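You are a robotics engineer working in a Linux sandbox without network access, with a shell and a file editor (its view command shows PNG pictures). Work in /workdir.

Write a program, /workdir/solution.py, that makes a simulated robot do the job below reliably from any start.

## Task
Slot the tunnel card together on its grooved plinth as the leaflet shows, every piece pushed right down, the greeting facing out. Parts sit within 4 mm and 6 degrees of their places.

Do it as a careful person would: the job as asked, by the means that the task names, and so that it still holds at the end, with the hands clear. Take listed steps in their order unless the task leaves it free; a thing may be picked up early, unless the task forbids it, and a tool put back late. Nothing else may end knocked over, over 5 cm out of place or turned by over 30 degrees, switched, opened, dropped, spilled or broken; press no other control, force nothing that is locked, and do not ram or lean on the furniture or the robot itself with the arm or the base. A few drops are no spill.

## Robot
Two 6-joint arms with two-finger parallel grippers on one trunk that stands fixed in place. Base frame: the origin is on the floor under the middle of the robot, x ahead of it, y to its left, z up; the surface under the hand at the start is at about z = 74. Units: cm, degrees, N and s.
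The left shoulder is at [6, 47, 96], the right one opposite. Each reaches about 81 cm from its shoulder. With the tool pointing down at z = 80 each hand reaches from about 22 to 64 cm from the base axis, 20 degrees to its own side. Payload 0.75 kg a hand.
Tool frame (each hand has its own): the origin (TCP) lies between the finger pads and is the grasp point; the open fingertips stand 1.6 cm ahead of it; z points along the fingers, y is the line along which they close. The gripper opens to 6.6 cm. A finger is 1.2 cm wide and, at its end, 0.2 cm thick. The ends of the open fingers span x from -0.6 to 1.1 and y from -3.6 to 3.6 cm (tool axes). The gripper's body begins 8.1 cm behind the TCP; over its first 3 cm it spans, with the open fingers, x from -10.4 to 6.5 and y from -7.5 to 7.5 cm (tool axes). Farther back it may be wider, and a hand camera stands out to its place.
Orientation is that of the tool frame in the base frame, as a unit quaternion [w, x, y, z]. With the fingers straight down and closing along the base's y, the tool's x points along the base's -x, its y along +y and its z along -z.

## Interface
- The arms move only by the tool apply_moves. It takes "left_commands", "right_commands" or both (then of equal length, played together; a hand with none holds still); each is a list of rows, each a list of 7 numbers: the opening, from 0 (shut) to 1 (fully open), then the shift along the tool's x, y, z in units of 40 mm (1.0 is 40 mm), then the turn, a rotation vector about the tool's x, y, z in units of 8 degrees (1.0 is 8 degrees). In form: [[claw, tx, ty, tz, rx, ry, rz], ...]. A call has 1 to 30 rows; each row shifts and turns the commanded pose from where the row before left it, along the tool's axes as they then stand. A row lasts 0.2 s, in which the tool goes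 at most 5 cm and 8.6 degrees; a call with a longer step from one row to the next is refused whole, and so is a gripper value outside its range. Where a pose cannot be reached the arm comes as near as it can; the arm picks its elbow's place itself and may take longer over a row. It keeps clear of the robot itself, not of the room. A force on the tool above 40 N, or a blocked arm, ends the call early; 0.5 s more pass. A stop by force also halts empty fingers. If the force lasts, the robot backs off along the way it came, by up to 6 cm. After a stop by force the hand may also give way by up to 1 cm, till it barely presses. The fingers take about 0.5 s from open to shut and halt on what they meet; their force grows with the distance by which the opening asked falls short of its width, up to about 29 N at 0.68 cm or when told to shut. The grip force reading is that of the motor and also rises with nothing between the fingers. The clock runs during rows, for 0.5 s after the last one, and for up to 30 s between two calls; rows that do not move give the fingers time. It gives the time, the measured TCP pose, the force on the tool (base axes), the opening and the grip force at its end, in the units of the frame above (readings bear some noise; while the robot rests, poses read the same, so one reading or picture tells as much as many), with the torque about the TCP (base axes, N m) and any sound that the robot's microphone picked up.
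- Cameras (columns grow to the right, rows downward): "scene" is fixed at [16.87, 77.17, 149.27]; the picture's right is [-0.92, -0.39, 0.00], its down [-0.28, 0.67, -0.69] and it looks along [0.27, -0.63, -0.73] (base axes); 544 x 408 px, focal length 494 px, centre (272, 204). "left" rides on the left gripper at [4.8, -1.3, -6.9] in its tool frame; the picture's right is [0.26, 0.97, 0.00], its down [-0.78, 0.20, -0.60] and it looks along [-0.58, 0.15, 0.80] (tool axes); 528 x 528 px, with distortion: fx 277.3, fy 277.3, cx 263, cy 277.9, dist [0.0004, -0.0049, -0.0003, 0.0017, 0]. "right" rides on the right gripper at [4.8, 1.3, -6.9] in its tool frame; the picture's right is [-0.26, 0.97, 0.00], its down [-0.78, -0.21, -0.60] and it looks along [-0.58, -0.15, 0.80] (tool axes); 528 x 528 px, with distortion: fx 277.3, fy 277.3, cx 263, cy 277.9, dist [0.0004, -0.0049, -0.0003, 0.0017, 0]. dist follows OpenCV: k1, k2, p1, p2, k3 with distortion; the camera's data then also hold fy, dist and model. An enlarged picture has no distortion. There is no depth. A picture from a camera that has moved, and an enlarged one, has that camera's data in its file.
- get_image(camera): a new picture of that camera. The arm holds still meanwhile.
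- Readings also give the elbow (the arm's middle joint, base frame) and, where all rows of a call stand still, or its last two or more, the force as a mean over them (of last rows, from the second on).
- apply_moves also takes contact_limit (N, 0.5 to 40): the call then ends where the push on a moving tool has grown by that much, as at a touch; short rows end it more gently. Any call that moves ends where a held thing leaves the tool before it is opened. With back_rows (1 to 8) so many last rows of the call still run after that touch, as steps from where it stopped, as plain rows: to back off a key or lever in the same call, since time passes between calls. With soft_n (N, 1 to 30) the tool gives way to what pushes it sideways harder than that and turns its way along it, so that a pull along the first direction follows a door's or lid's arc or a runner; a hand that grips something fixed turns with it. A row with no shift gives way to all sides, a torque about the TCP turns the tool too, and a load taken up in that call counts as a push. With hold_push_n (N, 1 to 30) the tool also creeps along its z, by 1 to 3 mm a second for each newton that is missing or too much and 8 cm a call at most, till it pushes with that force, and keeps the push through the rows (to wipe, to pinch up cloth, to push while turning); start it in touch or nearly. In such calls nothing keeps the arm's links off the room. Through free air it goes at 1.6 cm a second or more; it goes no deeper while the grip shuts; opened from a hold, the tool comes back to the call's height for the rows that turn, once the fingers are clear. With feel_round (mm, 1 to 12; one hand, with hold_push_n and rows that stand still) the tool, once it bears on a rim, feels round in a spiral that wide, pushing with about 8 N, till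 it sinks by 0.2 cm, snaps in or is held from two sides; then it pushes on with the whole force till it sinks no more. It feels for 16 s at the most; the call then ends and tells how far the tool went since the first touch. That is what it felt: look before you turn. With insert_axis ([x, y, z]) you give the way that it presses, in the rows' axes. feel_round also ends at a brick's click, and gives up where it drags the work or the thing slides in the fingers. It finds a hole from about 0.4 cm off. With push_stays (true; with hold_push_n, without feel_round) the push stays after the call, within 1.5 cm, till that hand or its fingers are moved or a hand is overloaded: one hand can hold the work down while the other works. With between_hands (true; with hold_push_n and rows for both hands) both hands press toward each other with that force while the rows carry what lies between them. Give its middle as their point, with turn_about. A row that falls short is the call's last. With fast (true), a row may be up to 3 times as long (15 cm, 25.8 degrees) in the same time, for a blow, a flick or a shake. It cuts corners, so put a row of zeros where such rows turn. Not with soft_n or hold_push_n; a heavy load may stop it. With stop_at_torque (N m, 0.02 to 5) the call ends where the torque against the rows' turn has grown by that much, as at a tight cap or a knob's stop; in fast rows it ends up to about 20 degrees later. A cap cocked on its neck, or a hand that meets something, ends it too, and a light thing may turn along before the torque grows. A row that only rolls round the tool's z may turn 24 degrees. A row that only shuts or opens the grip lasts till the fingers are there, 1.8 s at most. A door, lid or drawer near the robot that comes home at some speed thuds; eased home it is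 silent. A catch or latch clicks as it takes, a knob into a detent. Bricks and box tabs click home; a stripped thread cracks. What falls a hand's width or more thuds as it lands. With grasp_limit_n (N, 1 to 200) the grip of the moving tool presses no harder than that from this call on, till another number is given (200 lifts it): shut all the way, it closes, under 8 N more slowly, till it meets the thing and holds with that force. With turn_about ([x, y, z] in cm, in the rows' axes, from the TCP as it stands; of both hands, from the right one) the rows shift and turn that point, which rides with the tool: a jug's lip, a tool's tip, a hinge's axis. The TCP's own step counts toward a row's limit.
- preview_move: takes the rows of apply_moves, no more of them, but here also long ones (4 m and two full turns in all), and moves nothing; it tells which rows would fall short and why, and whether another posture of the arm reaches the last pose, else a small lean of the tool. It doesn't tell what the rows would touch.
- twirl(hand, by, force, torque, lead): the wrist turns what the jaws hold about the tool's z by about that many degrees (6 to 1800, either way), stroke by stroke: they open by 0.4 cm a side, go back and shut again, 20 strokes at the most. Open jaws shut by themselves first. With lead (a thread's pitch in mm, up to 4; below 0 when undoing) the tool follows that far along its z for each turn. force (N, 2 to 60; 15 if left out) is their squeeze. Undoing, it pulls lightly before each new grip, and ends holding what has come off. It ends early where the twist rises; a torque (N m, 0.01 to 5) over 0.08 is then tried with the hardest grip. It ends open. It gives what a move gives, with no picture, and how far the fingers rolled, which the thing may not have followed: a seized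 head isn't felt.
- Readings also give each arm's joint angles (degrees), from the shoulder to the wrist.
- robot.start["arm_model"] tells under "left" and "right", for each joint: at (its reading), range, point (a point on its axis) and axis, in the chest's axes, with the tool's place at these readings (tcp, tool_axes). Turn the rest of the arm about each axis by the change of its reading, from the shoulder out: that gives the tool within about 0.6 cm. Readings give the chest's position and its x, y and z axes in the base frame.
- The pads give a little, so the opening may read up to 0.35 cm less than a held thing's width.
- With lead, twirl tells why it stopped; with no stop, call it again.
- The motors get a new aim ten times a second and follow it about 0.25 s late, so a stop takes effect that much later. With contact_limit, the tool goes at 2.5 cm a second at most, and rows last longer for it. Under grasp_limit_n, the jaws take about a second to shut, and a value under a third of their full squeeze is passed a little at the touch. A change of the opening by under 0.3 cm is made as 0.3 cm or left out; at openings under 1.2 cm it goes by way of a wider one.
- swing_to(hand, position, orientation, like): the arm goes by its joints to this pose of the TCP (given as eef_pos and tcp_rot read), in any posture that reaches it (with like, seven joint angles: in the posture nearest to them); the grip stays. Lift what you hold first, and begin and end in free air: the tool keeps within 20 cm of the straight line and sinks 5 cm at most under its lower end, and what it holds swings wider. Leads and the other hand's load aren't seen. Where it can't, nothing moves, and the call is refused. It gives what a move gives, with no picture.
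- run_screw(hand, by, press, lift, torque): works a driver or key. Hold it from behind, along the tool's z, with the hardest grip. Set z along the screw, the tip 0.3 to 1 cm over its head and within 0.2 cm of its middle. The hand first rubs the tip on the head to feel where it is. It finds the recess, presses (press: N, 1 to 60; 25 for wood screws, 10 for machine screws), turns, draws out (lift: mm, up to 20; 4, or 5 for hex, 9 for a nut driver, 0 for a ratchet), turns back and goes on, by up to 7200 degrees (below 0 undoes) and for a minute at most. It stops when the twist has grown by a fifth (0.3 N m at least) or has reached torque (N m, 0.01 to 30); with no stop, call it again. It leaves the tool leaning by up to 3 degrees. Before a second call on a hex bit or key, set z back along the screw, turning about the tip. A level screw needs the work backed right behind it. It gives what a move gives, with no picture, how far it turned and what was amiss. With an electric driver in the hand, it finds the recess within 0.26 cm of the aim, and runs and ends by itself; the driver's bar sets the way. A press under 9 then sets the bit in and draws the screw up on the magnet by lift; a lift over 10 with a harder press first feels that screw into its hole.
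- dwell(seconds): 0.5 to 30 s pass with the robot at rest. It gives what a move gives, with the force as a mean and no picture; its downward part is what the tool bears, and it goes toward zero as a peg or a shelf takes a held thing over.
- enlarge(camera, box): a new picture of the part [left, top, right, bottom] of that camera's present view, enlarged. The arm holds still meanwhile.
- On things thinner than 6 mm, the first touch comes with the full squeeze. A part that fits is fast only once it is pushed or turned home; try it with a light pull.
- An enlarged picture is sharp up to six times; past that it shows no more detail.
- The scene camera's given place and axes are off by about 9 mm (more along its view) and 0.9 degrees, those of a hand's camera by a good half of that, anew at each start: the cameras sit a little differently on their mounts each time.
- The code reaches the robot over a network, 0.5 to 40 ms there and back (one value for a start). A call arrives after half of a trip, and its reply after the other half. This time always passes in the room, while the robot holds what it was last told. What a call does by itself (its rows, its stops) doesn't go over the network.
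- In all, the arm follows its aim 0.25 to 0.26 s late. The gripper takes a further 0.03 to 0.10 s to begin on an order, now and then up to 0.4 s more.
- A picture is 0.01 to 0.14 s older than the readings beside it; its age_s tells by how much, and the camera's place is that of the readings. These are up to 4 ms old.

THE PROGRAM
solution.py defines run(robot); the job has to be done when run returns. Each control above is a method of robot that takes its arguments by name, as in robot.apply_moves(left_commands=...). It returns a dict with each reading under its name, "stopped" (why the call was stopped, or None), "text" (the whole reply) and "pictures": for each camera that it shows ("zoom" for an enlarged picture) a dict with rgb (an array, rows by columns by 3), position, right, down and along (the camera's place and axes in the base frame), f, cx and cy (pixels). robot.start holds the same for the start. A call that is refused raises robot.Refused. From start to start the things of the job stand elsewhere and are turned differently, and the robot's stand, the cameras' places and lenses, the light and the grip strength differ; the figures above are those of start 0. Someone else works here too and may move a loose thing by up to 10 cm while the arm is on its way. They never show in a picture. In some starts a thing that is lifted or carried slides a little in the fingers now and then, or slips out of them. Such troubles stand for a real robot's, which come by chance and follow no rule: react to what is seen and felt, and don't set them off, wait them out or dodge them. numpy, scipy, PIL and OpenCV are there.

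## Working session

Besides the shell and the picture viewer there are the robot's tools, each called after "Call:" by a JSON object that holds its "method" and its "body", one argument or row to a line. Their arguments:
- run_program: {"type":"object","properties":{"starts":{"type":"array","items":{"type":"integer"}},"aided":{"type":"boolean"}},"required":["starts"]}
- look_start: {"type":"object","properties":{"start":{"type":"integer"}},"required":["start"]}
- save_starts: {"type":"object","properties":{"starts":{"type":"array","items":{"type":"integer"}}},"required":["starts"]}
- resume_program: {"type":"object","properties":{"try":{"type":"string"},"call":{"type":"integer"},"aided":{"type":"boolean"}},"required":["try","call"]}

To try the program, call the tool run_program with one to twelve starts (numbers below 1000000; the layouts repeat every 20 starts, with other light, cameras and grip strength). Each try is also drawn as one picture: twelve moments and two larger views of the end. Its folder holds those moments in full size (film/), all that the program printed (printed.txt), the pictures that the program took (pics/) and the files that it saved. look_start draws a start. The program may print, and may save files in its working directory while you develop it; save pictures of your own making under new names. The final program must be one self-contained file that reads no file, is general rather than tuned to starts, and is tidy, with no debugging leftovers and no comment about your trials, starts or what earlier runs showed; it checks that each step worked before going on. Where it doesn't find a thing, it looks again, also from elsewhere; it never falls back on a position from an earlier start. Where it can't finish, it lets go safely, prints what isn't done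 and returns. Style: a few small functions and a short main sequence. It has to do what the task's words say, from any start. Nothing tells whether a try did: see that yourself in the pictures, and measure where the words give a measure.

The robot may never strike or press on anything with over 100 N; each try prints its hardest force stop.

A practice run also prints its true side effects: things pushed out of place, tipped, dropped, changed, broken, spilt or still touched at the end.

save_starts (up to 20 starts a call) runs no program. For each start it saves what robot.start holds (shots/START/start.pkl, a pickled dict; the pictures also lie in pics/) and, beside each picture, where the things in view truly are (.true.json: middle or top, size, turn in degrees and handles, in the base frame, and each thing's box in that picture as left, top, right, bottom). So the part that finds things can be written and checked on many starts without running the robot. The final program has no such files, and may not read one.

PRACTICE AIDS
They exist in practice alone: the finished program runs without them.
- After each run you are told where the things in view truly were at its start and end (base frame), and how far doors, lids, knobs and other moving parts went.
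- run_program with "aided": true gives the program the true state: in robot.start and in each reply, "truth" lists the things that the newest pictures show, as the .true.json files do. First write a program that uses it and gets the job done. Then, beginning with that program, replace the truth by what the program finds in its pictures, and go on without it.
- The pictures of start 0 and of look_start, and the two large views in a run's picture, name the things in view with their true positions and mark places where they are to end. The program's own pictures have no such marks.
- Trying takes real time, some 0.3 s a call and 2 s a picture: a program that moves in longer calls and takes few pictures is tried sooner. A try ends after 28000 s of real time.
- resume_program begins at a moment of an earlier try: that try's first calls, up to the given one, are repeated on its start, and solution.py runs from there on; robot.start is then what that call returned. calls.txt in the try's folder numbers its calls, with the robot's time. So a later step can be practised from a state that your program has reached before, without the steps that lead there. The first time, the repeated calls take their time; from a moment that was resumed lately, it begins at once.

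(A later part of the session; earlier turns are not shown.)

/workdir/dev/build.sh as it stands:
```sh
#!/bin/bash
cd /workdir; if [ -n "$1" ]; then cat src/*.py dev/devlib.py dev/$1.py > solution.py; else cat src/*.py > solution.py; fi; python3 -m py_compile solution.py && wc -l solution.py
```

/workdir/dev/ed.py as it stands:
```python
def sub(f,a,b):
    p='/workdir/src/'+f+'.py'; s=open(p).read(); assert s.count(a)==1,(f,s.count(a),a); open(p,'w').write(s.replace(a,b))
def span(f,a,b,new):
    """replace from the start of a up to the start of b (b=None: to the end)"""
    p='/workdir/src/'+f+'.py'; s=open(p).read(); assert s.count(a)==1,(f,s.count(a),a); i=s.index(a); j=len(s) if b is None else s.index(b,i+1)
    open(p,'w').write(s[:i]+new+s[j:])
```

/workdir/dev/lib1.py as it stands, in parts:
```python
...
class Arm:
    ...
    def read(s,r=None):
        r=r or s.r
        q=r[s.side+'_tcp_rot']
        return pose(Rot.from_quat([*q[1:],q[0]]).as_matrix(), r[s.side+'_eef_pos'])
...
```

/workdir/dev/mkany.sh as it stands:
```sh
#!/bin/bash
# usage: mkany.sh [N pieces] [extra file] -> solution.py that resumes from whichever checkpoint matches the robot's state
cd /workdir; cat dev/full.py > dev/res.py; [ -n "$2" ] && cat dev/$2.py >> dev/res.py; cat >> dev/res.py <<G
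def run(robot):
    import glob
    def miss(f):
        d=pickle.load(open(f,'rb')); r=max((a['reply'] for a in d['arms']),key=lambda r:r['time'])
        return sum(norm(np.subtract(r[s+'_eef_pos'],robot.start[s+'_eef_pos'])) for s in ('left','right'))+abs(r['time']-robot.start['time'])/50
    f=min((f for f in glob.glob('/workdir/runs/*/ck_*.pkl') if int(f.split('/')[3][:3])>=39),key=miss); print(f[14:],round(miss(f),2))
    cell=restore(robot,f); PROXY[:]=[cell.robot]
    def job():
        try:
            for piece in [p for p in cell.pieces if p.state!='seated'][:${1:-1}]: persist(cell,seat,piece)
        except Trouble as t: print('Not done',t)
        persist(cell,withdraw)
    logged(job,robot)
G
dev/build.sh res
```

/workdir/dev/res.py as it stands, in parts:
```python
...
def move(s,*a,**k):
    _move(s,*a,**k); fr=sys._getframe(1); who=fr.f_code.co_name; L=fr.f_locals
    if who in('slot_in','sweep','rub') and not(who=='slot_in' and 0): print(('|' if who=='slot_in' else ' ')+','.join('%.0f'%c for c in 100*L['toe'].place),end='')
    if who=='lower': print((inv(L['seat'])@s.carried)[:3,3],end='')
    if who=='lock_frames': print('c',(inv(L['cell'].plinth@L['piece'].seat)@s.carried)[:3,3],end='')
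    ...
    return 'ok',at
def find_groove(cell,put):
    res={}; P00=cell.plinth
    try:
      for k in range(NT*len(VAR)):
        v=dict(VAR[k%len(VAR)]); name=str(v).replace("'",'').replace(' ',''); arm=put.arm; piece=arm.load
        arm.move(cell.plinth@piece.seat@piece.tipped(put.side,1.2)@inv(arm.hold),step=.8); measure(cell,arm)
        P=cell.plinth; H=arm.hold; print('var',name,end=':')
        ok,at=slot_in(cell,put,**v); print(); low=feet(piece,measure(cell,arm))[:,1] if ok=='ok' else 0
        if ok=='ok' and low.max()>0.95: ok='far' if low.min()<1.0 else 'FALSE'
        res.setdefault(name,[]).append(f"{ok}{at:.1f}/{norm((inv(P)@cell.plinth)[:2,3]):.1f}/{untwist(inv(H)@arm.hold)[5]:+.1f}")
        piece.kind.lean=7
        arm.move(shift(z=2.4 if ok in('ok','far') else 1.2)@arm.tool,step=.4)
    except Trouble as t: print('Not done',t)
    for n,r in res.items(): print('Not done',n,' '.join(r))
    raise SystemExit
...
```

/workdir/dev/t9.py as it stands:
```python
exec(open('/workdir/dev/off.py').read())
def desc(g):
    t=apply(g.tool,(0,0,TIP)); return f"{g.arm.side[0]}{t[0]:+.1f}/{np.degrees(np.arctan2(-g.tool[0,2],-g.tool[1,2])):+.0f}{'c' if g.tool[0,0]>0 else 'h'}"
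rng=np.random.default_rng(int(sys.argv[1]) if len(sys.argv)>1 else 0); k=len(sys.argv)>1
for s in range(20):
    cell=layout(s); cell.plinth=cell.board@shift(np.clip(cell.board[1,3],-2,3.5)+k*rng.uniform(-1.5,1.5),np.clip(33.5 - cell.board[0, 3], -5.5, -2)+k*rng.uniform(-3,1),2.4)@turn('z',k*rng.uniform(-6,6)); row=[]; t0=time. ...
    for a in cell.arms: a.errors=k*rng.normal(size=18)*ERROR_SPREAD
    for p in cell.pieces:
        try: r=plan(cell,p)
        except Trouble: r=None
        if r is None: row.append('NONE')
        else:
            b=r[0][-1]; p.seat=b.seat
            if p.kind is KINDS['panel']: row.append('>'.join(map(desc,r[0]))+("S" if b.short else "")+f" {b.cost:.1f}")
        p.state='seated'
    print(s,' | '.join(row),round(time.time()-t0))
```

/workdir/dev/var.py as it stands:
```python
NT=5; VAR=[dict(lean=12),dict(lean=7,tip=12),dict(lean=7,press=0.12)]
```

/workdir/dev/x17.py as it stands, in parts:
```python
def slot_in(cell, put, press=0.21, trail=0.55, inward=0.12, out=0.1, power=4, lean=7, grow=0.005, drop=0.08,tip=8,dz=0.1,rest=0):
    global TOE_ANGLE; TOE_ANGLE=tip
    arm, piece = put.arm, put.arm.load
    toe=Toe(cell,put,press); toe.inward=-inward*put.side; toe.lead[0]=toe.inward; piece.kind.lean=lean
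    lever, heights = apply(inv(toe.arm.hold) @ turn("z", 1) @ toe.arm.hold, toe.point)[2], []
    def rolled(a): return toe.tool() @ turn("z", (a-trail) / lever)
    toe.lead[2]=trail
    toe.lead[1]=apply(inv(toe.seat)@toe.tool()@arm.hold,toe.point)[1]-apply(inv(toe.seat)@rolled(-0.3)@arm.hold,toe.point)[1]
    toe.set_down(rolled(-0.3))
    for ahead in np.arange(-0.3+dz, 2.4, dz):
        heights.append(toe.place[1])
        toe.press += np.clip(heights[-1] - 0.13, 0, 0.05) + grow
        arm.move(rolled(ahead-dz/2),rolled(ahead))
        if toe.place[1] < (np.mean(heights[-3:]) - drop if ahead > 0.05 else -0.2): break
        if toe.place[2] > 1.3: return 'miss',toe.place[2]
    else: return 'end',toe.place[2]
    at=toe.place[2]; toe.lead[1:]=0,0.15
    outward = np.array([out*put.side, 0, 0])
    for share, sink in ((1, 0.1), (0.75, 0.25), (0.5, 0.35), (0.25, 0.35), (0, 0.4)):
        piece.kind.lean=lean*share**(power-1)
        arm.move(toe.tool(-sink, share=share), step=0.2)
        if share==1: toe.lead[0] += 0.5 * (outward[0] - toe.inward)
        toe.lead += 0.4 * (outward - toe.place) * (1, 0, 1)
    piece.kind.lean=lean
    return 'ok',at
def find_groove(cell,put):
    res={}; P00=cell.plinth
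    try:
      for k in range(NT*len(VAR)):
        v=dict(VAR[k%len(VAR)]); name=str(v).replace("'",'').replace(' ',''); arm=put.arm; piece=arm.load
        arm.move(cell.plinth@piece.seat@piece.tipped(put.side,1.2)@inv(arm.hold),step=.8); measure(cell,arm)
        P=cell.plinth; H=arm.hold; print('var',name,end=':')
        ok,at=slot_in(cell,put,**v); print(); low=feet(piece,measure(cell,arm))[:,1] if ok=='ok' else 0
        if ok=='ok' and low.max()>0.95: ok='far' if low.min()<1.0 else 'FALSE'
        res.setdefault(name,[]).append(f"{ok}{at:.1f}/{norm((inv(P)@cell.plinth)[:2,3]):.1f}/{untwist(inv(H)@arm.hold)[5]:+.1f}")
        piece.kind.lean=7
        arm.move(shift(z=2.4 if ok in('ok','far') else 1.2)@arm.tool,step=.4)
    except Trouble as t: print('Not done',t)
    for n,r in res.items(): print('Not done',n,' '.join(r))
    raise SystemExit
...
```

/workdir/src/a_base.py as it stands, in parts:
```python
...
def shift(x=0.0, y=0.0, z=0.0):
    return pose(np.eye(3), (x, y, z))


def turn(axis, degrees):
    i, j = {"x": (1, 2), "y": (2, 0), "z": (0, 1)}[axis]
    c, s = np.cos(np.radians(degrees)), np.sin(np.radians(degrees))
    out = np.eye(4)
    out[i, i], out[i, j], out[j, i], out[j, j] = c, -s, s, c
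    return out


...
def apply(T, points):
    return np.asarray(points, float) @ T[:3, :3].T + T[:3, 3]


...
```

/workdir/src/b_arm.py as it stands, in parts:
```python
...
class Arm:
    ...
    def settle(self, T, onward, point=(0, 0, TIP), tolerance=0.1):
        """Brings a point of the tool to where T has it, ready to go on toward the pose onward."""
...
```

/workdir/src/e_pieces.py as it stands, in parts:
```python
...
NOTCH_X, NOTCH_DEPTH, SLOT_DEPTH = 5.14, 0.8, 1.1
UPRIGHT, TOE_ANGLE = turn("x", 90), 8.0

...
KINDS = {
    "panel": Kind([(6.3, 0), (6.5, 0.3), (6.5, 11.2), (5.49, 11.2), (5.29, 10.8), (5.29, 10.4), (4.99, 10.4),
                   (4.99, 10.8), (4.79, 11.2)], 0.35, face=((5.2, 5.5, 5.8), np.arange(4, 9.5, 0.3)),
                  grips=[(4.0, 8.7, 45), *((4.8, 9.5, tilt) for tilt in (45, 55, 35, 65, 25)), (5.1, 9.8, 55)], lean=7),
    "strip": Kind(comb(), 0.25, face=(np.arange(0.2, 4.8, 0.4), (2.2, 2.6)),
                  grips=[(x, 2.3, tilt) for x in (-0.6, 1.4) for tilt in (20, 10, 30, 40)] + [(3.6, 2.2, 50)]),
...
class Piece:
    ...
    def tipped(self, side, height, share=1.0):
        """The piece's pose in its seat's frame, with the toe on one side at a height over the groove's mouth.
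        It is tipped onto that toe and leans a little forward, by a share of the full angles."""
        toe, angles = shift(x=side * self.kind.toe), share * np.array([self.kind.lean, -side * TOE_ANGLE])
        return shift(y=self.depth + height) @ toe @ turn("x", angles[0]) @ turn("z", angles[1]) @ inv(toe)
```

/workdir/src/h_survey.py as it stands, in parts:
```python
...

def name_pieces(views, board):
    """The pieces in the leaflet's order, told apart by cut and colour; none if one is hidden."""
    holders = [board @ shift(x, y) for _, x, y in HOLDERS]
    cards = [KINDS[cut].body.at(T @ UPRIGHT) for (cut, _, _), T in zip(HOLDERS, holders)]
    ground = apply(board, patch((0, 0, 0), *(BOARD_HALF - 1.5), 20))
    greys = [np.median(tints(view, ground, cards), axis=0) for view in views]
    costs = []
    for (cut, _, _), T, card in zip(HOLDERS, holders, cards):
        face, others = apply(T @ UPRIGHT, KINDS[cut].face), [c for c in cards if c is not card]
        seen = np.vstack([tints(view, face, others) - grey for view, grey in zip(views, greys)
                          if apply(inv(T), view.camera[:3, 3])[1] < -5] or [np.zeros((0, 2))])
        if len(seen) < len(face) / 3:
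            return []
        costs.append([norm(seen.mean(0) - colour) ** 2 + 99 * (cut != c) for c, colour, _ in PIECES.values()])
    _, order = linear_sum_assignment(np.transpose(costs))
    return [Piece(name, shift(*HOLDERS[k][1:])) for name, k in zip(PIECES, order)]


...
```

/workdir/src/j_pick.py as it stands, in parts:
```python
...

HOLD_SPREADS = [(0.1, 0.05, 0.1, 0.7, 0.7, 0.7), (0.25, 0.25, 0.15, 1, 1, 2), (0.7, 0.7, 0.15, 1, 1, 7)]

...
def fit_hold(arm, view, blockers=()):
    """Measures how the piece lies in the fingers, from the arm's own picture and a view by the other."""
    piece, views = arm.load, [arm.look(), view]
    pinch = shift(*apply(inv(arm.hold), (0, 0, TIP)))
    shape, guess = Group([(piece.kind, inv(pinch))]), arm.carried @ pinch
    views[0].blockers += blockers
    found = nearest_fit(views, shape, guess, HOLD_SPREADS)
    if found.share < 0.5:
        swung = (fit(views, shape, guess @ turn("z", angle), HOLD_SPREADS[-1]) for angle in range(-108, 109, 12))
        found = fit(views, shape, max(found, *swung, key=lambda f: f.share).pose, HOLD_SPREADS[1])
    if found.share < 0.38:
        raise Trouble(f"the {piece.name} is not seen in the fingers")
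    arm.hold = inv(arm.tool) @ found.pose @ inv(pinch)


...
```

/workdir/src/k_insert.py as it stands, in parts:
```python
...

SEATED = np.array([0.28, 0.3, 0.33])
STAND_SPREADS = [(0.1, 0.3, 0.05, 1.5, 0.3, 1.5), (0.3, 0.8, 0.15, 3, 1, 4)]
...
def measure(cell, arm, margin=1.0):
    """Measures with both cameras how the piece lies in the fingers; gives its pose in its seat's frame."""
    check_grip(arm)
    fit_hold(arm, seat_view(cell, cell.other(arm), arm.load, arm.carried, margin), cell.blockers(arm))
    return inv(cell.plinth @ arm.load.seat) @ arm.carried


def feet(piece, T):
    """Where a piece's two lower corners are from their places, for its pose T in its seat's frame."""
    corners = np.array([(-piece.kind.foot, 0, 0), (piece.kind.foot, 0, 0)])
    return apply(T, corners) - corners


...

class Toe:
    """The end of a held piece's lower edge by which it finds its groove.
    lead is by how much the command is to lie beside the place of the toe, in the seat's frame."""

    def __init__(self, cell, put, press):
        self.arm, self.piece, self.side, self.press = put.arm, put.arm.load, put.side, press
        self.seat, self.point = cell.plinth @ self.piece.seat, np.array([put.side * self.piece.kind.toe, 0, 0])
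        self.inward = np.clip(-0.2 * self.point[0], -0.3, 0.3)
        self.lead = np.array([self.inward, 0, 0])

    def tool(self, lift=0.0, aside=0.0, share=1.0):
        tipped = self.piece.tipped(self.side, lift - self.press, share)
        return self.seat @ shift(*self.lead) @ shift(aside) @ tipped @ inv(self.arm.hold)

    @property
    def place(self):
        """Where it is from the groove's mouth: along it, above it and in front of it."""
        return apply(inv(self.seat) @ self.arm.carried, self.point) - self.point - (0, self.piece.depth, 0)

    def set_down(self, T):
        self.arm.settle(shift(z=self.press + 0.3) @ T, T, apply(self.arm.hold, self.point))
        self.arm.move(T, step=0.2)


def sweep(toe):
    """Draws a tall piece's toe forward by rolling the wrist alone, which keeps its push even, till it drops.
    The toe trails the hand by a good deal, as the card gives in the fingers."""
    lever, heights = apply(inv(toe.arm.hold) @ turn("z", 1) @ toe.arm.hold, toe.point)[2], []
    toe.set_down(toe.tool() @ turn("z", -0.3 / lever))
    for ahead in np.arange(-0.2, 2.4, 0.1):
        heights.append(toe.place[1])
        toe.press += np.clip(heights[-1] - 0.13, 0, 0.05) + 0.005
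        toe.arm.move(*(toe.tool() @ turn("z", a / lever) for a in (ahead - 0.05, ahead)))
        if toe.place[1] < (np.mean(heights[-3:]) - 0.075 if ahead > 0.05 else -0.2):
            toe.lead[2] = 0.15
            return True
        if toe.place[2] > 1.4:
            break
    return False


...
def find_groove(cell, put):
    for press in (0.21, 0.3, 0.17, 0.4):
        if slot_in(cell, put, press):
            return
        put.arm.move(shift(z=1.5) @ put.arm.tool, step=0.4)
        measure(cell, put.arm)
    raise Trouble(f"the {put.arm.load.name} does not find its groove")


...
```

```bash
cd /workdir; python3 - <<'E'
s=open('dev/x17.py').read()
s=s.replace("toe.lead[1:]=0,0.15","toe.lead[1:]=0,0.15; toe.press=max(toe.press,0.3)")
open('dev/x17.py','w').write(s)
s=open('dev/t9.py').read()
s=s.replace("rng=np","TOE_ANGLE=float(os.environ.get('TIP',8))\nrng=np").replace("""if p.kind is KINDS['panel']: row.append('>'.join(map(desc,r[0]))+("S" if b.short else "")+f" {b.cost:.1f}")""","""row.append(f"{len(r[0])}"+desc(b)[0]+desc(b)[2:5]+desc(b)[-3:]+("S" if b.short else "")+f" {b.cost:.1f}") if p.kind.lean else 0""").replace("' | '.join","' '.join")
open('dev/t9.py','w').write(s)
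E
echo "NT=4; VAR=[dict(tip=12),dict(tip=12,press=0.14),dict(tip=12,lean=5,press=0.17)]" > dev/var.py; dev/mkany.sh 1 x17; (TIP=12 python3 dev/t9.py 1 > /tmp/a.txt & TIP=8 python3 dev/t9.py 1 > /tmp/b.txt; wait); cat /tmp/a.txt; echo; cut -c1-60 /tmp/b.txt | head -8
```

```text
1810 solution.py
0 1l4.045h 0.1 1r4.845c 0.5 1l4.845h 0.5 1r4.845c 0.5 1l4.845h 0.5 1l0.945h 0.2 1r0.955c 0.1 2l1.0+5c 0.7 6
1 1l4.045h 0.1 1r4.845c 0.5 1l4.845h 0.5 1r4.845c 0.5 1l4.845h 0.5 1l0.945h 0.2 1r0.955c 0.2 1r1.0-5h 0.6 5
2 1l4.045h 0.1 1r4.845c 0.5 1l4.845h 0.5 1r4.845c 0.5 1l4.845h 0.5 1l0.945h 0.3 1r0.945c 0.3 1r1.0-0h 1.1 6
3 1l4.045h 0.1 1l4.845h 0.5 1l4.845h 0.5 1l4.845h 0.5 1l4.845h 0.5 2l0.955c 0.2 1r0.955c 0.1 1l1.0-0h 0.7 6
4 1l4.045h 0.1 1r4.845c 0.5 1l4.845h 0.5 1r4.845c 0.5 1l4.845h 0.5 2l0.955c 0.2 1r0.955c 0.1 1r1.0-5h 0.6 4
5 1l4.045h 0.1 1r4.845c 0.5 1l4.845h 0.5 1r4.845c 0.5 1l4.845h 0.5 2l0.955c 0.2 1r0.955h 0.2 1r1.0-5h 0.6 5
6 1l4.045h 0.1 1r4.845c 0.5 1l4.845h 0.5 1r4.845c 0.5 1l4.845h 0.5 1l0.945h 0.3 1r0.945h 0.4 1r1.0+5c 0.7 6
7 1l4.045h 0.1 1r4.845c 0.5 1l4.845h 0.5 1r5.155c 0.5 1l4.845h 0.5 1l0.945h 0.6 1r0.955c 0.2 1l1.0-5h 0.6 7
8 1l4.045h 0.1 1r4.845c 0.5 1l4.845h 0.5 1r4.845c 0.6 1l4.845h 0.5 1l0.945h 0.5 1r0.945c 0.6 2l1.0+5c 0.7 7
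9 1l4.045h 0.1 1r4.845c 0.5 1l4.845h 0.5 1r4.845c 0.5 1l4.845h 0.5 2l0.945h 0.2 1r0.955h 0.4 1r1.0-5h 0.8 5
10 1l4.045h 0.1 1r4.845c 0.5 1l4.845h 0.5 1r5.155c 0.5 1l4.845h 0.5 1l0.945h 0.3 1r0.955c 0.3 1l1.0-5c 0.7 6
11 1l4.045h 0.1 1r4.845c 0.5 1l4.845h 0.5 1r4.845c 0.5 1l4.845h 0.5 1l0.945h 0.3 1r0.955c 0.1 2l1.0+5c 0.7 6
12 1l4.045h 0.1 1r4.845c 0.5 1l4.845h 0.5 1r4.845c 0.5 1l4.845h 0.5 1l0.945c 0.4 1r0.955c 0.1 2l1.0+5c 0.7 6
13 1l4.045h 0.1 1r4.845c 0.5 1l4.845h 0.5 1r4.845c 0.5 1l4.845h 0.5 2l0.955h 0.1 1r0.955c 0.1 1r1.0-0h 0.8 5
14 1l4.045h 0.1 1r4.845c 0.5 1l4.845h 0.5 1r4.845c 0.5 1l4.845h 0.5 2l0.955c 0.2 1r0.955h 0.2 1r1.0+5c 0.7 5
15 1l4.045h 0.1 1r4.845c 0.5 1l4.845h 0.5 1r4.845c 0.5 1l4.845h 0.5 1l0.945h 0.2 1r0.955h 0.2 2l1.0+5c 0.7 5
16 1l4.045h 0.1 1r4.845c 0.5 1l4.845h 0.5 1r4.845c 0.5 1l4.845h 0.5 2l0.945h 0.2 1r0.955c 0.1 1r1.0+5c 0.7 5
17 1l4.045h 0.1 1r4.845c 0.5 1l4.845h 0.5 1r4.845c 0.5 1l4.845h 0.5 2l0.955c 0.2 1r0.945c 0.3 1r1.0-5h 0.6 5
18 1l4.045h 0.1 1r4.845c 0.5 1l4.845h 0.5 1r4.845c 0.5 1l4.845h 0.5 1l0.945h 0.6 1r0.955c 0.1 1r1.0+5c 0.9 5
19 1l4.045h 0.1 1r4.845c 0.5 1l4.845h 0.5 1r4.845c 0.5 1l4.845h 0.5 1l0.945h 0.2 1r0.955c 0.1 2l1.0+5c 0.7 6

0 1l4.045h 0.1 1r4.845c 0.5 1l4.845h 0.5 1r4.845c 0.5 1l4.84
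1 1l4.045h 0.1 1r4.845c 0.5 1l4.845h 0.5 1r4.845c 0.5 1l4.84
2 1l4.045h 0.1 1r4.845c 0.5 1l4.845h 0.5 1r4.845c 0.5 1l4.84
3 1l4.045h 0.1 1l4.845h 0.5 1l4.845h 0.5 1l4.845h 0.5 1l4.84
4 1l4.045h 0.1 1r4.845c 0.5 1l4.845h 0.5 1r4.845c 0.5 1l4.84
5 1l4.045h 0.1 1r4.845c 0.5 1l4.845h 0.5 1r4.845c 0.5 1l4.84
6 1l4.045h 0.1 1r4.845c 0.5 1l4.845h 0.5 1r4.845c 0.5 1l4.84
7 1l4.045h 0.1 1l4.845h 0.5 1l4.845h 0.5 1r5.155c 0.5 1l4.84
```

Call:
{"method": "resume_program", "body": {
  "try": "066_start80",
  "call": 337
}}

```text
start 80: the program ran to its end; ended at 1054 s after 348 calls; force stops 0; side effects: layer pink is still touched; picture: runs/073_start80/film.png
truly, at the start (base frame, cm): grooved plinth middle [43.7, 11.2, 76.3], turned 87.0 degrees; yellow back panel middle [50.7, 45.0, 80.7], turned -90.0 degrees; purple frame middle [41.3, -18.6, 80.7], turned -90.0 degrees; green frame middle [31.4, 44.9, 80.7], turned -90.0 degrees; pink frame middle [50.8, -18.6, 80.7], turned -90.0 degrees; white frame middle [40.9, 45.0, 80.7], turned -90.0 degrees; slotted strip middle [45.8, 30.0, 76.8], turned -90.0 degrees; slotted strip middle [36.3, 30.0, 76.8], turned -90.0 degrees; orange card butterfly middle [32.0, -15.9, 78.1], turned -90.0 degrees; blue card butterfly middle [32.0, -3.9, 78.1], turned -90.0 degrees; greeting plaque middle [44.0, -3.6, 76.9], turned -90.0 degrees; grey project board middle [40.9, 13.2, 75.1], turned -90.0 degrees; tunnel card leaflet middle [70.1, 5.7, 87.3], turned -94.0 degrees
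truly, at the end (base frame, cm): grooved plinth middle [32.5, 8.8, 76.3], turned -95.0 degrees; yellow back panel middle [38.0, 8.4, 81.9], turned -95.0 degrees; purple frame middle [36.0, 8.6, 81.9], turned -95.0 degrees; green frame middle [34.0, 8.7, 81.9], turned -95.0 degrees; pink frame middle [31.8, 8.9, 84.3], turned -94.0 degrees; white frame middle [40.8, 45.0, 80.7], turned -90.0 degrees; slotted strip middle [45.8, 30.0, 76.8], turned -90.0 degrees; slotted strip middle [36.3, 30.0, 76.8], turned -90.0 degrees; orange card butterfly middle [32.0, -15.9, 78.1], turned -90.0 degrees; blue card butterfly middle [32.0, -3.9, 78.1], turned -90.0 degrees; greeting plaque middle [44.0, -3.6, 76.9], turned -90.0 degrees; grey project board middle [40.9, 13.2, 75.1], turned -90.0 degrees; tunnel card leaflet middle [70.1, 5.7, 87.3], turned -94.0 degrees
066_start80/ck_pink.pkl 0.06
Not done {tip:12} ok0.3/0.2/-0.5 ok0.8/0.2/-0.3 ok0.2/0.0/-0.3 ok0.8/0.3/-0.3
Not done {tip:12,press:0.14} ok0.7/0.2/-0.9 ok0.7/0.2/-0.4 ok0.2/0.0/-0.2 ok0.2/0.1/-0.4
Not done {tip:12,lean:5,press:0.17} ok0.3/0.1/-0.5 ok0.2/0.1/-0.3 ok0.7/0.3/-0.3 ok0.5/0.2/-0.6
```

```bash
cd /workdir; python3 - <<'E'
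exec(open('/workdir/dev/ed.py').read())
sub('e_pieces','turn("x", 90), 8.0','turn("x", 90), 12.0')
sub('e_pieces','''        It is tipped onto that toe and leans a little forward, by a share of the full angles."""
        toe, angles = shift(x=side * self.kind.toe), share * np.array([self.kind.lean, -side * TOE_ANGLE])
        return shift(y=self.depth + height) @ toe @ turn("x", angles[0]) @ turn("z", angles[1]) @ inv(toe)''',
'''        It is tipped onto that toe by a share of the full angle; it also leans forward, which goes first."""
        toe, angles = shift(x=side * self.kind.toe), (share ** 4 * self.kind.lean, -share * side * TOE_ANGLE)
        return shift(y=self.depth + height) @ toe @ turn("x", angles[0]) @ turn("z", angles[1]) @ inv(toe)''')
sub('j_pick',"if found.share < 0.38:","if found.share < 0.42:")
sub('j_pick',"if found.share < 0.5:\n        swung","if found.share < 0.52:\n        swung")
sub('j_pick',"(0.25, 0.25, 0.15, 1, 1, 2), (0.7, 0.7, 0.15, 1, 1, 7)]","(0.25, 0.25, 0.15, 2, 1, 2), (0.7, 0.7, 0.15, 1, 1, 7)]")
span('k_insert','class Toe','def find_groove','''class Toe:
    """The end of a held piece's lower edge by which it finds its groove.
    lead is by how much the command is to lie beside the place of the toe, in the seat's frame."""

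    def __init__(self, cell, put, press):
        self.arm, self.piece, self.side, self.press = put.arm, put.arm.load, put.side, press
        self.seat, self.point = cell.plinth @ self.piece.seat, np.array([put.side * self.piece.kind.toe, 0, 0])
        self.inward = -0.14 * put.side
        self.lead = np.array([self.inward, 0, 0])

    def tool(self, lift=0.0, aside=0.0, share=1.0):
        tipped = self.piece.tipped(self.side, lift - self.press, share)
        return self.seat @ shift(*self.lead) @ shift(aside) @ tipped @ inv(self.arm.hold)

    def place_for(self, T):
        """Where the tool's pose T has it, from the groove's mouth: along it, above it and in front of it."""
        return apply(inv(self.seat) @ T @ self.arm.hold, self.point) - self.point - (0, self.piece.depth, 0)

    @property
    def place(self):
        return self.place_for(self.arm.tool)

    def set_down(self, T):
        self.arm.settle(shift(z=self.press + 0.3) @ T, T, apply(self.arm.hold, self.point))
        self.arm.move(T, step=0.2)


def sweep(toe):
    """Draws a tall piece's toe forward by rolling the wrist alone, which keeps its push even, till it drops.
    The card gives in the fingers, so that the toe comes to the groove when the hand is TRAIL past it."""
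    def rolled(ahead):
        return toe.tool() @ turn("z", (ahead - TRAIL) / lever)

    lever, heights = apply(inv(toe.arm.hold) @ turn("z", 1) @ toe.arm.hold, toe.point)[2], []
    toe.lead[1:] = -toe.press - toe.place_for(rolled(-0.3))[1], TRAIL
    toe.set_down(rolled(-0.3))
    for ahead in np.arange(-0.2, 2.4, 0.1):
        heights.append(toe.place[1])
        toe.press += np.clip(heights[-1] - 0.13, 0, 0.05) + 0.005
        toe.arm.move(rolled(ahead - 0.05), rolled(ahead))
        if toe.place[1] < (np.mean(heights[-3:]) - 0.085 if ahead > 0.05 else -0.2):
            toe.lead[1:] = 0, 0.15
            return True
        if toe.place[2] > 1.25:
            break
    return False


def rub(toe):
    """Works a low piece's toe forward, rubbing it to and fro against friction, till it drops."""
    toe.lead[2], drop = -0.3, -0.2
    toe.set_down(toe.tool())
    while toe.place[1] > drop:
        along, height, ahead = toe.place
        if ahead > 0.6 or toe.lead[2] > 1.3:
            return False
        drop = max(min(height, 0.03) - 0.1, -0.2) if ahead > -0.25 else -0.2
        toe.press += np.clip(height, 0, 0.08) + 0.02
        toe.lead += (0.4 * (toe.inward - along), 0, 0.1)
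        toe.arm.move(toe.tool(aside=0.3), toe.tool(aside=-0.3), toe.tool(), step=0.15)
    toe.lead[2] -= 0.1
    return True


def slot_in(cell, put, press):
    """Sets the piece on one toe behind its groove and brings it forward till the toe drops in. Then it is
    laid level, with the toe against the groove's end, and pushed down. Tells whether it went in."""
    arm, piece, toe = put.arm, put.arm.load, Toe(cell, put, press)
    if not (sweep if piece.kind.height > 8 else rub)(toe):
        return False
    toe.press = max(toe.press, 0.3)
    for share, sink in ((1, 0.1), (0.75, 0.25), (0.5, 0.35), (0.25, 0.35), (0, 0.4)):
        arm.move(toe.tool(-sink, share=share), step=0.2)
        toe.lead += 0.4 * ((0.1 * put.side, 0, 0) - toe.place) * (1, 0, 1) - (share == 1) * np.array([0.7 * toe.inward, 0, 0])
    if feet(piece, measure(cell, arm))[:, 1].max() > piece.depth - 0.2:
        return False
    arm.move(cell.plinth @ piece.seat @ shift(toe.lead[0], -0.4, toe.lead[2]) @ inv(arm.hold), step=0.2)
    return True


''')
sub('k_insert',"""    toe.press = max(toe.press, 0.3)
""","""    toe.press, toe.lead[0] = max(toe.press, 0.3), toe.lead[0] - 0.7 * toe.inward
""")
sub('k_insert',""" - (share == 1) * np.array([0.7 * toe.inward, 0, 0])""","")
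sub('k_insert',"(0.21, 0.3, 0.17, 0.4)","(0.19, 0.28, 0.14, 0.38)")
sub('k_insert',"SEATED = np.array([0.28, 0.3, 0.33])","SEATED, TRAIL = np.array([0.28, 0.3, 0.33]), 0.55")
E
dev/build.sh full
```

```text
1761 solution.py
```

Call:
{"method": "run_program", "body": {
  "starts": [84],
  "aided": true
}}

```text
start 84: the program ran to its end; ended at 1186 s after 624 calls; force stops 0; side effects: none; picture: runs/074_start84/film.png
truly, at the start (base frame, cm): grooved plinth middle [46.8, 4.4, 76.3], turned -91.0 degrees; yellow back panel middle [56.4, 36.0, 80.7], turned -91.0 degrees; purple frame middle [45.4, -27.4, 80.7], turned -91.0 degrees; green frame middle [37.1, 36.4, 80.7], turned -91.0 degrees; pink frame middle [54.9, -27.6, 80.7], turned -91.0 degrees; white frame middle [46.6, 36.2, 80.7], turned -91.0 degrees; slotted strip middle [51.1, 21.1, 76.8], turned -91.0 degrees; slotted strip middle [41.6, 21.3, 76.8], turned -91.0 degrees; orange card butterfly middle [36.2, -24.4, 78.1], turned -91.0 degrees; blue card butterfly middle [36.5, -12.4, 78.1], turned -91.0 degrees; greeting plaque middle [48.5, -12.5, 76.9], turned -91.0 degrees; grey project board middle [45.8, 4.4, 75.1], turned -91.0 degrees; tunnel card leaflet middle [75.9, -1.7, 87.3], turned -91.0 degrees
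truly, at the end (base frame, cm): grooved plinth middle [38.9, 2.4, 76.3], turned -91.0 degrees; yellow back panel middle [44.7, 2.3, 81.9], turned -91.0 degrees; purple frame middle [42.7, 2.4, 81.9], turned -91.0 degrees; green frame middle [40.7, 2.4, 81.9], turned -91.0 degrees; pink frame middle [38.7, 2.4, 81.9], turned -91.0 degrees; white frame middle [36.7, 2.5, 81.9], turned -91.0 degrees; slotted strip middle [40.6, -2.8, 87.3], turned 179.0 degrees; slotted strip middle [40.8, 7.6, 87.3], turned -1.0 degrees; orange card butterfly middle [34.8, 7.7, 79.3], turned -91.0 degrees; blue card butterfly middle [34.7, -2.8, 79.3], turned -91.0 degrees; greeting plaque middle [32.7, 2.6, 78.1], turned -91.0 degrees

yel 0.00 pur 0.07 gre 0.03 pin 0.00 whi 0.06 lef 0.09 rig 0.03 ora 0.07 blu 0.10 gre 0.09
```

Call:
{"method": "run_program", "body": {
  "starts": [72,83,85,86,87,88,89,90,91,92],
  "aided": true
}}

```text
start 72: the program ran to its end; ended at 1216 s after 591 calls; force stops 0; side effects: none; picture: runs/075_start72/film.png
truly, at the start (base frame, cm): grooved plinth middle [39.9, 9.6, 76.3], turned 27.0 degrees; yellow back panel middle [47.2, 41.1, 80.7], turned -91.0 degrees; purple frame middle [36.1, -22.3, 80.7], turned -91.0 degrees; green frame middle [27.9, 41.5, 80.7], turned -91.0 degrees; pink frame middle [45.5, -22.5, 80.7], turned -91.0 degrees; white frame middle [37.3, 41.3, 80.7], turned -91.0 degrees; slotted strip middle [41.8, 26.2, 76.8], turned -91.0 degrees; slotted strip middle [32.3, 26.4, 76.8], turned -91.0 degrees; orange card butterfly middle [26.9, -19.3, 78.1], turned -91.0 degrees; blue card butterfly middle [27.1, -7.3, 78.1], turned -91.0 degrees; greeting plaque middle [39.1, -7.4, 76.9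], turned -91.0 degrees; grey project board middle [36.5, 9.5, 75.1], turned -91.0 degrees; tunnel card leaflet middle [64.4, 7.8, 87.3], turned -95.0 degrees
truly, at the end (base frame, cm): grooved plinth middle [31.6, 5.5, 76.3], turned -91.0 degrees; yellow back panel middle [37.4, 5.4, 81.9], turned -91.0 degrees; purple frame middle [35.4, 5.4, 81.9], turned -91.0 degrees; green frame middle [33.4, 5.4, 81.9], turned -91.0 degrees; pink frame middle [31.4, 5.4, 81.9], turned -91.0 degrees; white frame middle [29.4, 5.5, 81.9], turned -91.0 degrees; slotted strip middle [33.5, 10.6, 87.3], turned 0.0 degrees; slotted strip middle [33.3, 0.2, 87.3], turned 179.0 degrees; orange card butterfly middle [27.5, 10.9, 79.3], turned -91.0 degrees; blue card butterfly middle [27.3, 0.2, 79.3], turned -92.0 degrees; greeting plaque middle [25.4, 5.6, 78.1], turned -91.0 degrees; grey project board middle [36.3, 9.4, 75.1], turned -91.0 degrees

yel 0.00 pur 0.03 gre 0.07 pin 0.10 whi 0.04 lef 0.01 rig 0.13 ora 0.03 blu 0.07 gre 0.01

start 83: the program ran to its end; ended at 1235 s after 599 calls; force stops 0; side effects: none; picture: runs/075_start83/film.png
truly, at the start (base frame, cm): grooved plinth middle [33.7, 16.6, 76.3], turned -5.0 degrees; yellow back panel middle [48.0, 50.3, 80.7], turned -90.0 degrees; purple frame middle [38.2, -13.3, 80.7], turned -90.0 degrees; green frame middle [28.7, 50.3, 80.7], turned -90.0 degrees; pink frame middle [47.7, -13.3, 80.7], turned -90.0 degrees; white frame middle [38.2, 50.3, 80.7], turned -90.0 degrees; slotted strip middle [43.0, 35.3, 76.8], turned -90.0 degrees; slotted strip middle [33.5, 35.3, 76.8], turned -90.0 degrees; orange card butterfly middle [29.0, -10.5, 78.1], turned -90.0 degrees;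 blue card butterfly middle [29.0, 1.5, 78.1], turned -90.0 degrees; greeting plaque middle [41.0, 1.7, 76.9], turned -90.0 degrees; grey project board middle [38.0, 18.5, 75.1], turned -90.0 degrees; tunnel card leaflet middle [64.0, 17.3, 87.3], turned -91.0 degrees
truly, at the end (base frame, cm): grooved plinth middle [31.9, 15.5, 76.3], turned -86.0 degrees; yellow back panel middle [37.7, 15.9, 81.9], turned -86.0 degrees; purple frame middle [35.7, 15.7, 81.9], turned -86.0 degrees; green frame middle [33.7, 15.6, 81.9], turned -86.0 degrees; pink frame middle [31.7, 15.4, 81.9], turned -86.0 degrees; white frame middle [29.7, 15.3, 81.9], turned -86.0 degrees; slotted strip middle [33.3, 20.7, 87.3], turned 4.0 degrees; slotted strip middle [34.1, 10.4, 87.3], turned -176.0 degrees; orange card butterfly middle [27.3, 20.5, 79.3], turned -86.0 degrees; blue card butterfly middle [28.1, 9.9, 79.3], turned -85.0 degrees; greeting plaque middle [25.8, 15.0, 78.1], turned -86.0 degrees; grey project board middle [38.0, 18.5, 75.1], turned -90.0 degrees

yel 0.01 pur 0.07 gre 0.03 pin 0.09 whi 0.05 lef 0.06 rig 0.11 ora 0.04 blu 0.03 gre 0.11

start 85: the program ran to its end; ended at 1218 s after 609 calls; force stops 0; side effects: none; picture: runs/075_start85/film.png
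truly, at the start (base frame, cm): grooved plinth middle [36.1, 3.3, 76.3], turned 101.0 degrees; yellow back panel middle [51.6, 36.2, 80.7], turned -90.0 degrees; purple frame middle [41.9, -27.4, 80.7], turned -90.0 degrees; green frame middle [32.4, 36.2, 80.7], turned -90.0 degrees; pink frame middle [51.4, -27.4, 80.7], turned -90.0 degrees; white frame middle [41.8, 36.2, 80.7], turned -90.0 degrees; slotted strip middle [46.6, 21.2, 76.8], turned -90.0 degrees; slotted strip middle [37.1, 21.2, 76.8], turned -90.0 degrees; orange card butterfly middle [32.7, -24.6, 78.1], turned -90.0 degrees; blue card butterfly middle [32.7, -12.6, 78.1], turned -90.0 degrees; greeting plaque middle [44.7, -12.4, 76.9], turned -90.0 degrees; grey project board middle [41.6, 4.4, 75.1], turned -90.0 degrees; tunnel card leaflet middle [70.5, -2.9, 87.3], turned -83.0 degrees
truly, at the end (base frame, cm): grooved plinth middle [34.7, 0.8, 76.3], turned -89.0 degrees; yellow back panel middle [40.5, 0.9, 81.9], turned -89.0 degrees; purple frame middle [38.5, 0.9, 81.9], turned -89.0 degrees; green frame middle [36.5, 0.8, 81.9], turned -89.0 degrees; pink frame middle [34.5, 0.8, 81.9], turned -89.0 degrees; white frame middle [32.5, 0.8, 81.9], turned -89.0 degrees; slotted strip middle [36.6, -4.3, 87.3], turned -179.0 degrees; slotted strip middle [36.4, 6.0, 87.3], turned 1.0 degrees; orange card butterfly middle [30.4, 6.0, 79.3], turned -90.0 degrees; blue card butterfly middle [30.6, -4.5, 79.3], turned -89.0 degrees; greeting plaque middle [28.5, 0.7, 78.1], turned -89.0 degrees

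yel 0.00 pur 0.03 gre 0.03 pin 0.00 whi 0.04 lef 0.03 rig 0.01 ora 0.03 blu 0.07 gre 0.01

start 86: the program ran to its end; ended at 1139 s after 571 calls; force stops 0; side effects: none; picture: runs/075_start86/film.png
truly, at the start (base frame, cm): grooved plinth middle [38.4, 9.2, 76.3], turned -90.0 degrees; yellow back panel middle [47.6, 40.9, 80.7], turned -90.0 degrees; purple frame middle [37.4, -22.6, 80.7], turned -90.0 degrees; green frame middle [28.4, 41.1, 80.7], turned -90.0 degrees; pink frame middle [46.8, -22.6, 80.7], turned -90.0 degrees; white frame middle [37.8, 41.0, 80.7], turned -90.0 degrees; slotted strip middle [42.5, 26.0, 76.8], turned -90.0 degrees; slotted strip middle [33.0, 26.1, 76.8], turned -90.0 degrees; orange card butterfly middle [28.2, -19.7, 78.1], turned -90.0 degrees; blue card butterfly middle [28.3, -7.7, 78.1], turned -90.0 degrees; greeting plaque middle [40.3, -7.6, 76.9], turned -90.0 degrees; grey project board middle [37.4, 9.2, 75.1], turned -90.0 degrees; tunnel card leaflet middle [63.8, 7.3, 87.3], turned -93.0 degrees
truly, at the end (base frame, cm): grooved plinth middle [33.6, 6.5, 76.3], turned -88.0 degrees; yellow back panel middle [39.4, 6.6, 81.9], turned -88.0 degrees; purple frame middle [37.4, 6.6, 81.9], turned -88.0 degrees; green frame middle [35.4, 6.5, 81.9], turned -88.0 degrees; pink frame middle [33.4, 6.4, 81.9], turned -88.0 degrees; white frame middle [31.4, 6.3, 81.9], turned -88.0 degrees; slotted strip middle [35.6, 1.3, 87.3], turned -178.0 degrees; slotted strip middle [35.2, 11.6, 87.3], turned 2.0 degrees; orange card butterfly middle [29.2, 11.7, 79.3], turned -88.0 degrees; blue card butterfly middle [29.5, 1.1, 79.3], turned -88.0 degrees; greeting plaque middle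 [27.4, 6.3, 78.1], turned -88.0 degrees; grey project board middle [37.3, 9.3, 75.1], turned -90.0 degrees

yel 0.10 pur 0.03 gre 0.06 pin 0.09 whi 0.12 lef 0.10 rig 0.13 ora 0.05 blu 0.10 t3 gre 0.02

start 87: the program ran to its end; ended at 1188 s after 561 calls; force stops 0; side effects: none; picture: runs/075_start87/film.png
truly, at the start (base frame, cm): grooved plinth middle [40.5, 17.9, 76.3], turned 170.0 degrees; yellow back panel middle [51.4, 51.0, 80.7], turned -91.0 degrees; purple frame middle [40.9, -12.5, 80.7], turned -91.0 degrees; green frame middle [32.1, 51.2, 80.7], turned -91.0 degrees; pink frame middle [50.4, -12.6, 80.7], turned -91.0 degrees; white frame middle [41.6, 51.1, 80.7], turned -91.0 degrees; slotted strip middle [46.2, 36.1, 76.8], turned -91.0 degrees; slotted strip middle [36.7, 36.2, 76.8], turned -91.0 degrees; orange card butterfly middle [31.8, -9.6, 78.1], turned -91.0 degrees; blue card butterfly middle [31.9, 2.4, 78.1], turned -91.0 degrees; greeting plaque middle [43.9, 2.5, 76.9], turned -91.0 degrees; grey project board middle [41.1, 19.3, 75.1], turned -91.0 degrees; tunnel card leaflet middle [72.5, 14.6, 87.3], turned -97.0 degrees
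truly, at the end (base frame, cm): grooved plinth middle [34.5, 16.2, 76.3], turned -91.0 degrees; yellow back panel middle [40.3, 16.2, 81.9], turned -91.0 degrees; purple frame middle [38.3, 16.2, 81.9], turned -91.0 degrees; green frame middle [36.3, 16.3, 81.9], turned -91.0 degrees; pink frame middle [34.3, 16.3, 81.9], turned -91.0 degrees; white frame middle [32.3, 16.3, 81.9], turned -91.0 degrees; slotted strip middle [36.4, 21.4, 87.3], turned -1.0 degrees; slotted strip middle [36.3, 11.1, 87.3], turned -1.0 degrees; orange card butterfly middle [30.4, 21.6, 79.3], turned -91.0 degrees; blue card butterfly middle [30.2, 11.1, 79.3], turned -91.0 degrees; greeting plaque middle [28.3, 16.3, 78.1], turned -91.0 degrees; grey project board middle [40.9, 19.3, 75.1], turned -91.0 degrees

yel 0.10 pur 0.07 gre 0.13 pin 0.10 whi 0.06 lef 0.09 rig 0.11 ora 0.03 blu 0.13 gre 0.01

start 88: the program ran to its end; ended at 1369 s after 715 calls; force stops 0; side effects: none; picture: runs/075_start88/film.png
truly, at the start (base frame, cm): grooved plinth middle [40.8, 12.0, 76.3], turned -173.0 degrees; yellow back panel middle [46.8, 45.0, 80.7], turned -90.0 degrees; purple frame middle [36.9, -18.5, 80.7], turned -90.0 degrees; green frame middle [27.5, 45.1, 80.7], turned -90.0 degrees; pink frame middle [46.4, -18.6, 80.7], turned -90.0 degrees; white frame middle [37.0, 45.1, 80.7], turned -90.0 degrees; slotted strip middle [41.8, 30.0, 76.8], turned -90.0 degrees; slotted strip middle [32.3, 30.1, 76.8], turned -90.0 degrees; orange card butterfly middle [27.7, -15.7, 78.1], turned -90.0 degrees; blue card butterfly middle [27.7, -3.7, 78.1], turned -90.0 degrees; greeting plaque middle [39.7, -3.6, 76.9], turned -90.0 degrees; grey project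 board middle [36.8, 13.3, 75.1], turned -90.0 degrees; tunnel card leaflet middle [64.4, 13.5, 87.3], turned -85.0 degrees
truly, at the end (base frame, cm): grooved plinth middle [31.0, 9.3, 76.3], turned -89.0 degrees; yellow back panel middle [36.8, 9.3, 81.9], turned -89.0 degrees; purple frame middle [34.8, 9.3, 81.9], turned -89.0 degrees; green frame middle [32.8, 9.2, 81.9], turned -89.0 degrees; pink frame middle [30.8, 9.2, 81.9], turned -89.0 degrees; white frame middle [28.8, 9.2, 81.9], turned -89.0 degrees; slotted strip middle [32.7, 14.5, 87.3], turned 1.0 degrees; slotted strip middle [32.8, 4.1, 87.3], turned 0.0 degrees; orange card butterfly middle [26.7, 14.6, 79.3], turned -89.0 degrees; blue card butterfly middle [26.9, 4.0, 79.3], turned -89.0 degrees; greeting plaque middle [24.8, 9.2, 78.1], turned -89.0 degrees; grey project board middle [36.7, 13.2, 75.1], turned -90.0 degrees

yel 0.10 pur 0.07 gre 0.13 pin 0.10 whi 0.06 lef 0.03 rig 0.13 ora 0.07 blu 0.07 gre 0.01

start 89: the program ran to its end; ended at 1170 s after 623 calls; force stops 0; side effects: none; picture: runs/075_start89/film.png
truly, at the start (base frame, cm): grooved plinth middle [38.0, 2.9, 76.3], turned -90.0 degrees; yellow back panel middle [47.0, 34.8, 80.7], turned -90.0 degrees; purple frame middle [37.3, -28.9, 80.7], turned -90.0 degrees; green frame middle [27.7, 34.7, 80.7], turned -90.0 degrees; pink frame middle [46.8, -28.8, 80.7], turned -90.0 degrees; white frame middle [37.2, 34.7, 80.7], turned -90.0 degrees; slotted strip middle [42.0, 19.7, 76.8], turned -90.0 degrees; slotted strip middle [32.5, 19.7, 76.8], turned -90.0 degrees; orange card butterfly middle [28.1, -26.1, 78.1], turned -90.0 degrees; blue card butterfly middle [28.0, -14.1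, 78.1], turned -90.0 degrees; greeting plaque middle [40.0, -13.9, 76.9], turned -90.0 degrees; grey project board middle [37.0, 2.9, 75.1], turned -90.0 degrees; tunnel card leaflet middle [65.1, 3.2, 87.3], turned -85.0 degrees
truly, at the end (base frame, cm): grooved plinth middle [30.8, 0.8, 76.3], turned -83.0 degrees; yellow back panel middle [36.5, 1.4, 81.9], turned -83.0 degrees; purple frame middle [34.6, 1.2, 81.9], turned -83.0 degrees; green frame middle [32.6, 0.9, 81.9], turned -83.0 degrees; pink frame middle [30.6, 0.7, 81.9], turned -83.0 degrees; white frame middle [28.6, 0.5, 81.9], turned -83.0 degrees; slotted strip middle [32.0, 6.1, 87.3], turned 7.0 degrees; slotted strip middle [33.2, -4.2, 87.3], turned 7.0 degrees; orange card butterfly middle [26.0, 5.5, 79.3], turned -83.0 degrees; blue card butterfly middle [27.3, -4.9, 79.3], turned -83.0 degrees; greeting plaque middle [24.7, 0.0, 78.1], turned -83.0 degrees

yel 0.12 pur 0.07 gre 0.12 pin 0.08 whi 0.04 lef 0.05 rig 0.12 ora 0.05 blu 0.08 gre 0.07

start 90: the program ran to its end; ended at 1404 s after 652 calls; force stops 0; side effects: none; picture: runs/075_start90/film.png
truly, at the start (base frame, cm): grooved plinth middle [45.2, 19.2, 76.3], turned -10.0 degrees; yellow back panel middle [51.5, 50.9, 80.7], turned -91.0 degrees; purple frame middle [40.1, -12.4, 80.7], turned -91.0 degrees; green frame middle [32.3, 51.4, 80.7], turned -91.0 degrees; pink frame middle [49.6, -12.7, 80.7], turned -91.0 degrees; white frame middle [41.7, 51.2, 80.7], turned -91.0 degrees; slotted strip middle [46.2, 36.0, 76.8], turned -91.0 degrees; slotted strip middle [36.7, 36.3, 76.8], turned -91.0 degrees; orange card butterfly middle [31.0, -9.4, 78.1], turned -91.0 degrees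; blue card butterfly middle [31.3, 2.6, 78.1], turned -91.0 degrees; greeting plaque middle [43.3, 2.5, 76.9], turned -91.0 degrees; grey project board middle [40.7, 19.4, 75.1], turned -91.0 degrees; tunnel card leaflet middle [71.6, 13.6, 87.3], turned -93.0 degrees
truly, at the end (base frame, cm): grooved plinth middle [34.3, 17.2, 76.3], turned -93.0 degrees; yellow back panel middle [40.1, 16.8, 81.9], turned -93.0 degrees; purple frame middle [38.1, 16.9, 81.9], turned -93.0 degrees; green frame middle [36.1, 17.0, 81.9], turned -93.0 degrees; pink frame middle [34.1, 17.1, 81.9], turned -93.0 degrees; white frame middle [32.1, 17.3, 81.9], turned -93.0 degrees; slotted strip middle [36.5, 22.2, 87.3], turned 177.0 degrees; slotted strip middle [35.9, 11.9, 87.3], turned -3.0 degrees; orange card butterfly middle [30.5, 22.8, 79.3], turned -93.0 degrees; blue card butterfly middle [29.9, 12.2, 79.3], turned -93.0 degrees; greeting plaque middle [28.2, 17.5, 78.1], turned -93.0 degrees; grey project board middle [40.5, 19.3, 75.1], turned -92.0 degrees
the left strip does not go down.
the left strip does not go down.
yel 0.10 pur 0.10 gre 0.11 pin 0.11 whi 0.02 lef 0.14 rig 0.10 ora 0.15 blu 0.10 gre 0.09

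start 91: the program ran to its end; ended at 1282 s after 613 calls; force stops 0; side effects: none; picture: runs/075_start91/film.png
truly, at the start (base frame, cm): grooved plinth middle [44.9, 13.4, 76.3], turned -9.0 degrees; yellow back panel middle [57.7, 45.1, 80.7], turned -91.0 degrees; purple frame middle [47.4, -18.4, 80.7], turned -91.0 degrees; green frame middle [38.4, 45.2, 80.7], turned -91.0 degrees; pink frame middle [56.8, -18.5, 80.7], turned -91.0 degrees; white frame middle [47.9, 45.2, 80.7], turned -91.0 degrees; slotted strip middle [52.6, 30.1, 76.8], turned -91.0 degrees; slotted strip middle [43.1, 30.2, 76.8], turned -91.0 degrees; orange card butterfly middle [38.2, -15.5, 78.1], turned -91.0 degrees; blue card butterfly middle [38.3, -3.5, 78.1], turned -91.0 degrees; greeting plaque middle [50.3, -3.5, 76.9], turned -91.0 degrees; grey project board middle [47.4, 13.4, 75.1], turned -91.0 degrees
truly, at the end (base frame, cm): grooved plinth middle [41.2, 10.5, 76.3], turned -91.0 degrees; yellow back panel middle [47.0, 10.5, 81.9], turned -91.0 degrees; purple frame middle [45.0, 10.5, 81.9], turned -90.0 degrees; green frame middle [43.0, 10.5, 81.9], turned -91.0 degrees; pink frame middle [41.0, 10.5, 81.9], turned -90.0 degrees; white frame middle [39.0, 10.5, 81.9], turned -91.0 degrees; slotted strip middle [43.0, 5.3, 87.3], turned 179.0 degrees; slotted strip middle [43.1, 15.7, 87.3], turned -1.0 degrees; orange card butterfly middle [37.1, 15.8, 79.3], turned -91.0 degrees; blue card butterfly middle [36.9, 5.2, 79.3], turned -91.0 degrees; greeting plaque middle [35.0, 10.5, 78.1], turned -91.0 degrees
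no clear way for the right arm.
yel 0.10 pur 0.07 gre 0.03 pin 0.00 whi 0.04 lef 0.09 rig 0.09 ora 0.07 blu 0.07 gre 0.11

start 92: the program ran to its end; ended at 1300 s after 606 calls; force stops 0; side effects: none; picture: runs/075_start92/film.png
truly, at the start (base frame, cm): grooved plinth middle [39.9, 9.6, 76.3], turned 27.0 degrees; yellow back panel middle [47.2, 41.1, 80.7], turned -91.0 degrees; purple frame middle [36.1, -22.3, 80.7], turned -91.0 degrees; green frame middle [27.9, 41.5, 80.7], turned -91.0 degrees; pink frame middle [45.5, -22.5, 80.7], turned -91.0 degrees; white frame middle [37.3, 41.3, 80.7], turned -91.0 degrees; slotted strip middle [41.8, 26.2, 76.8], turned -91.0 degrees; slotted strip middle [32.3, 26.4, 76.8], turned -91.0 degrees; orange card butterfly middle [26.9, -19.3, 78.1], turned -91.0 degrees; blue card butterfly middle [27.1, -7.3, 78.1], turned -91.0 degrees; greeting plaque middle [39.1, -7.4, 76.9], turned -91.0 degrees; grey project board middle [36.5, 9.5, 75.1], turned -91.0 degrees; tunnel card leaflet middle [64.4, 7.8, 87.3], turned -95.0 degrees
truly, at the end (base frame, cm): grooved plinth middle [30.4, 6.2, 76.3], turned -86.0 degrees; yellow back panel middle [36.3, 6.5, 81.9], turned -86.0 degrees; purple frame middle [34.3, 6.4, 81.9], turned -86.0 degrees; green frame middle [32.3, 6.3, 81.9], turned -86.0 degrees; pink frame middle [30.3, 6.2, 81.9], turned -86.0 degrees; white frame middle [28.3, 6.0, 81.9], turned -86.0 degrees; slotted strip middle [32.6, 1.1, 87.3], turned 4.0 degrees; slotted strip middle [31.9, 11.4, 87.3], turned -176.0 degrees; orange card butterfly middle [25.9, 11.2, 79.3], turned -86.0 degrees; blue card butterfly middle [26.6, 0.6, 79.3], turned -86.0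 degrees; greeting plaque middle [24.3, 5.8, 78.1], turned -86.0 degrees; grey project board middle [36.4, 9.5, 75.1], turned -91.0 degrees

yel 0.15 pur 0.13 gre 0.11 pin 0.10 whi 0.11 lef 0.08 rig 0.11 ora 0.06 blu 0.03 gre 0.09
```

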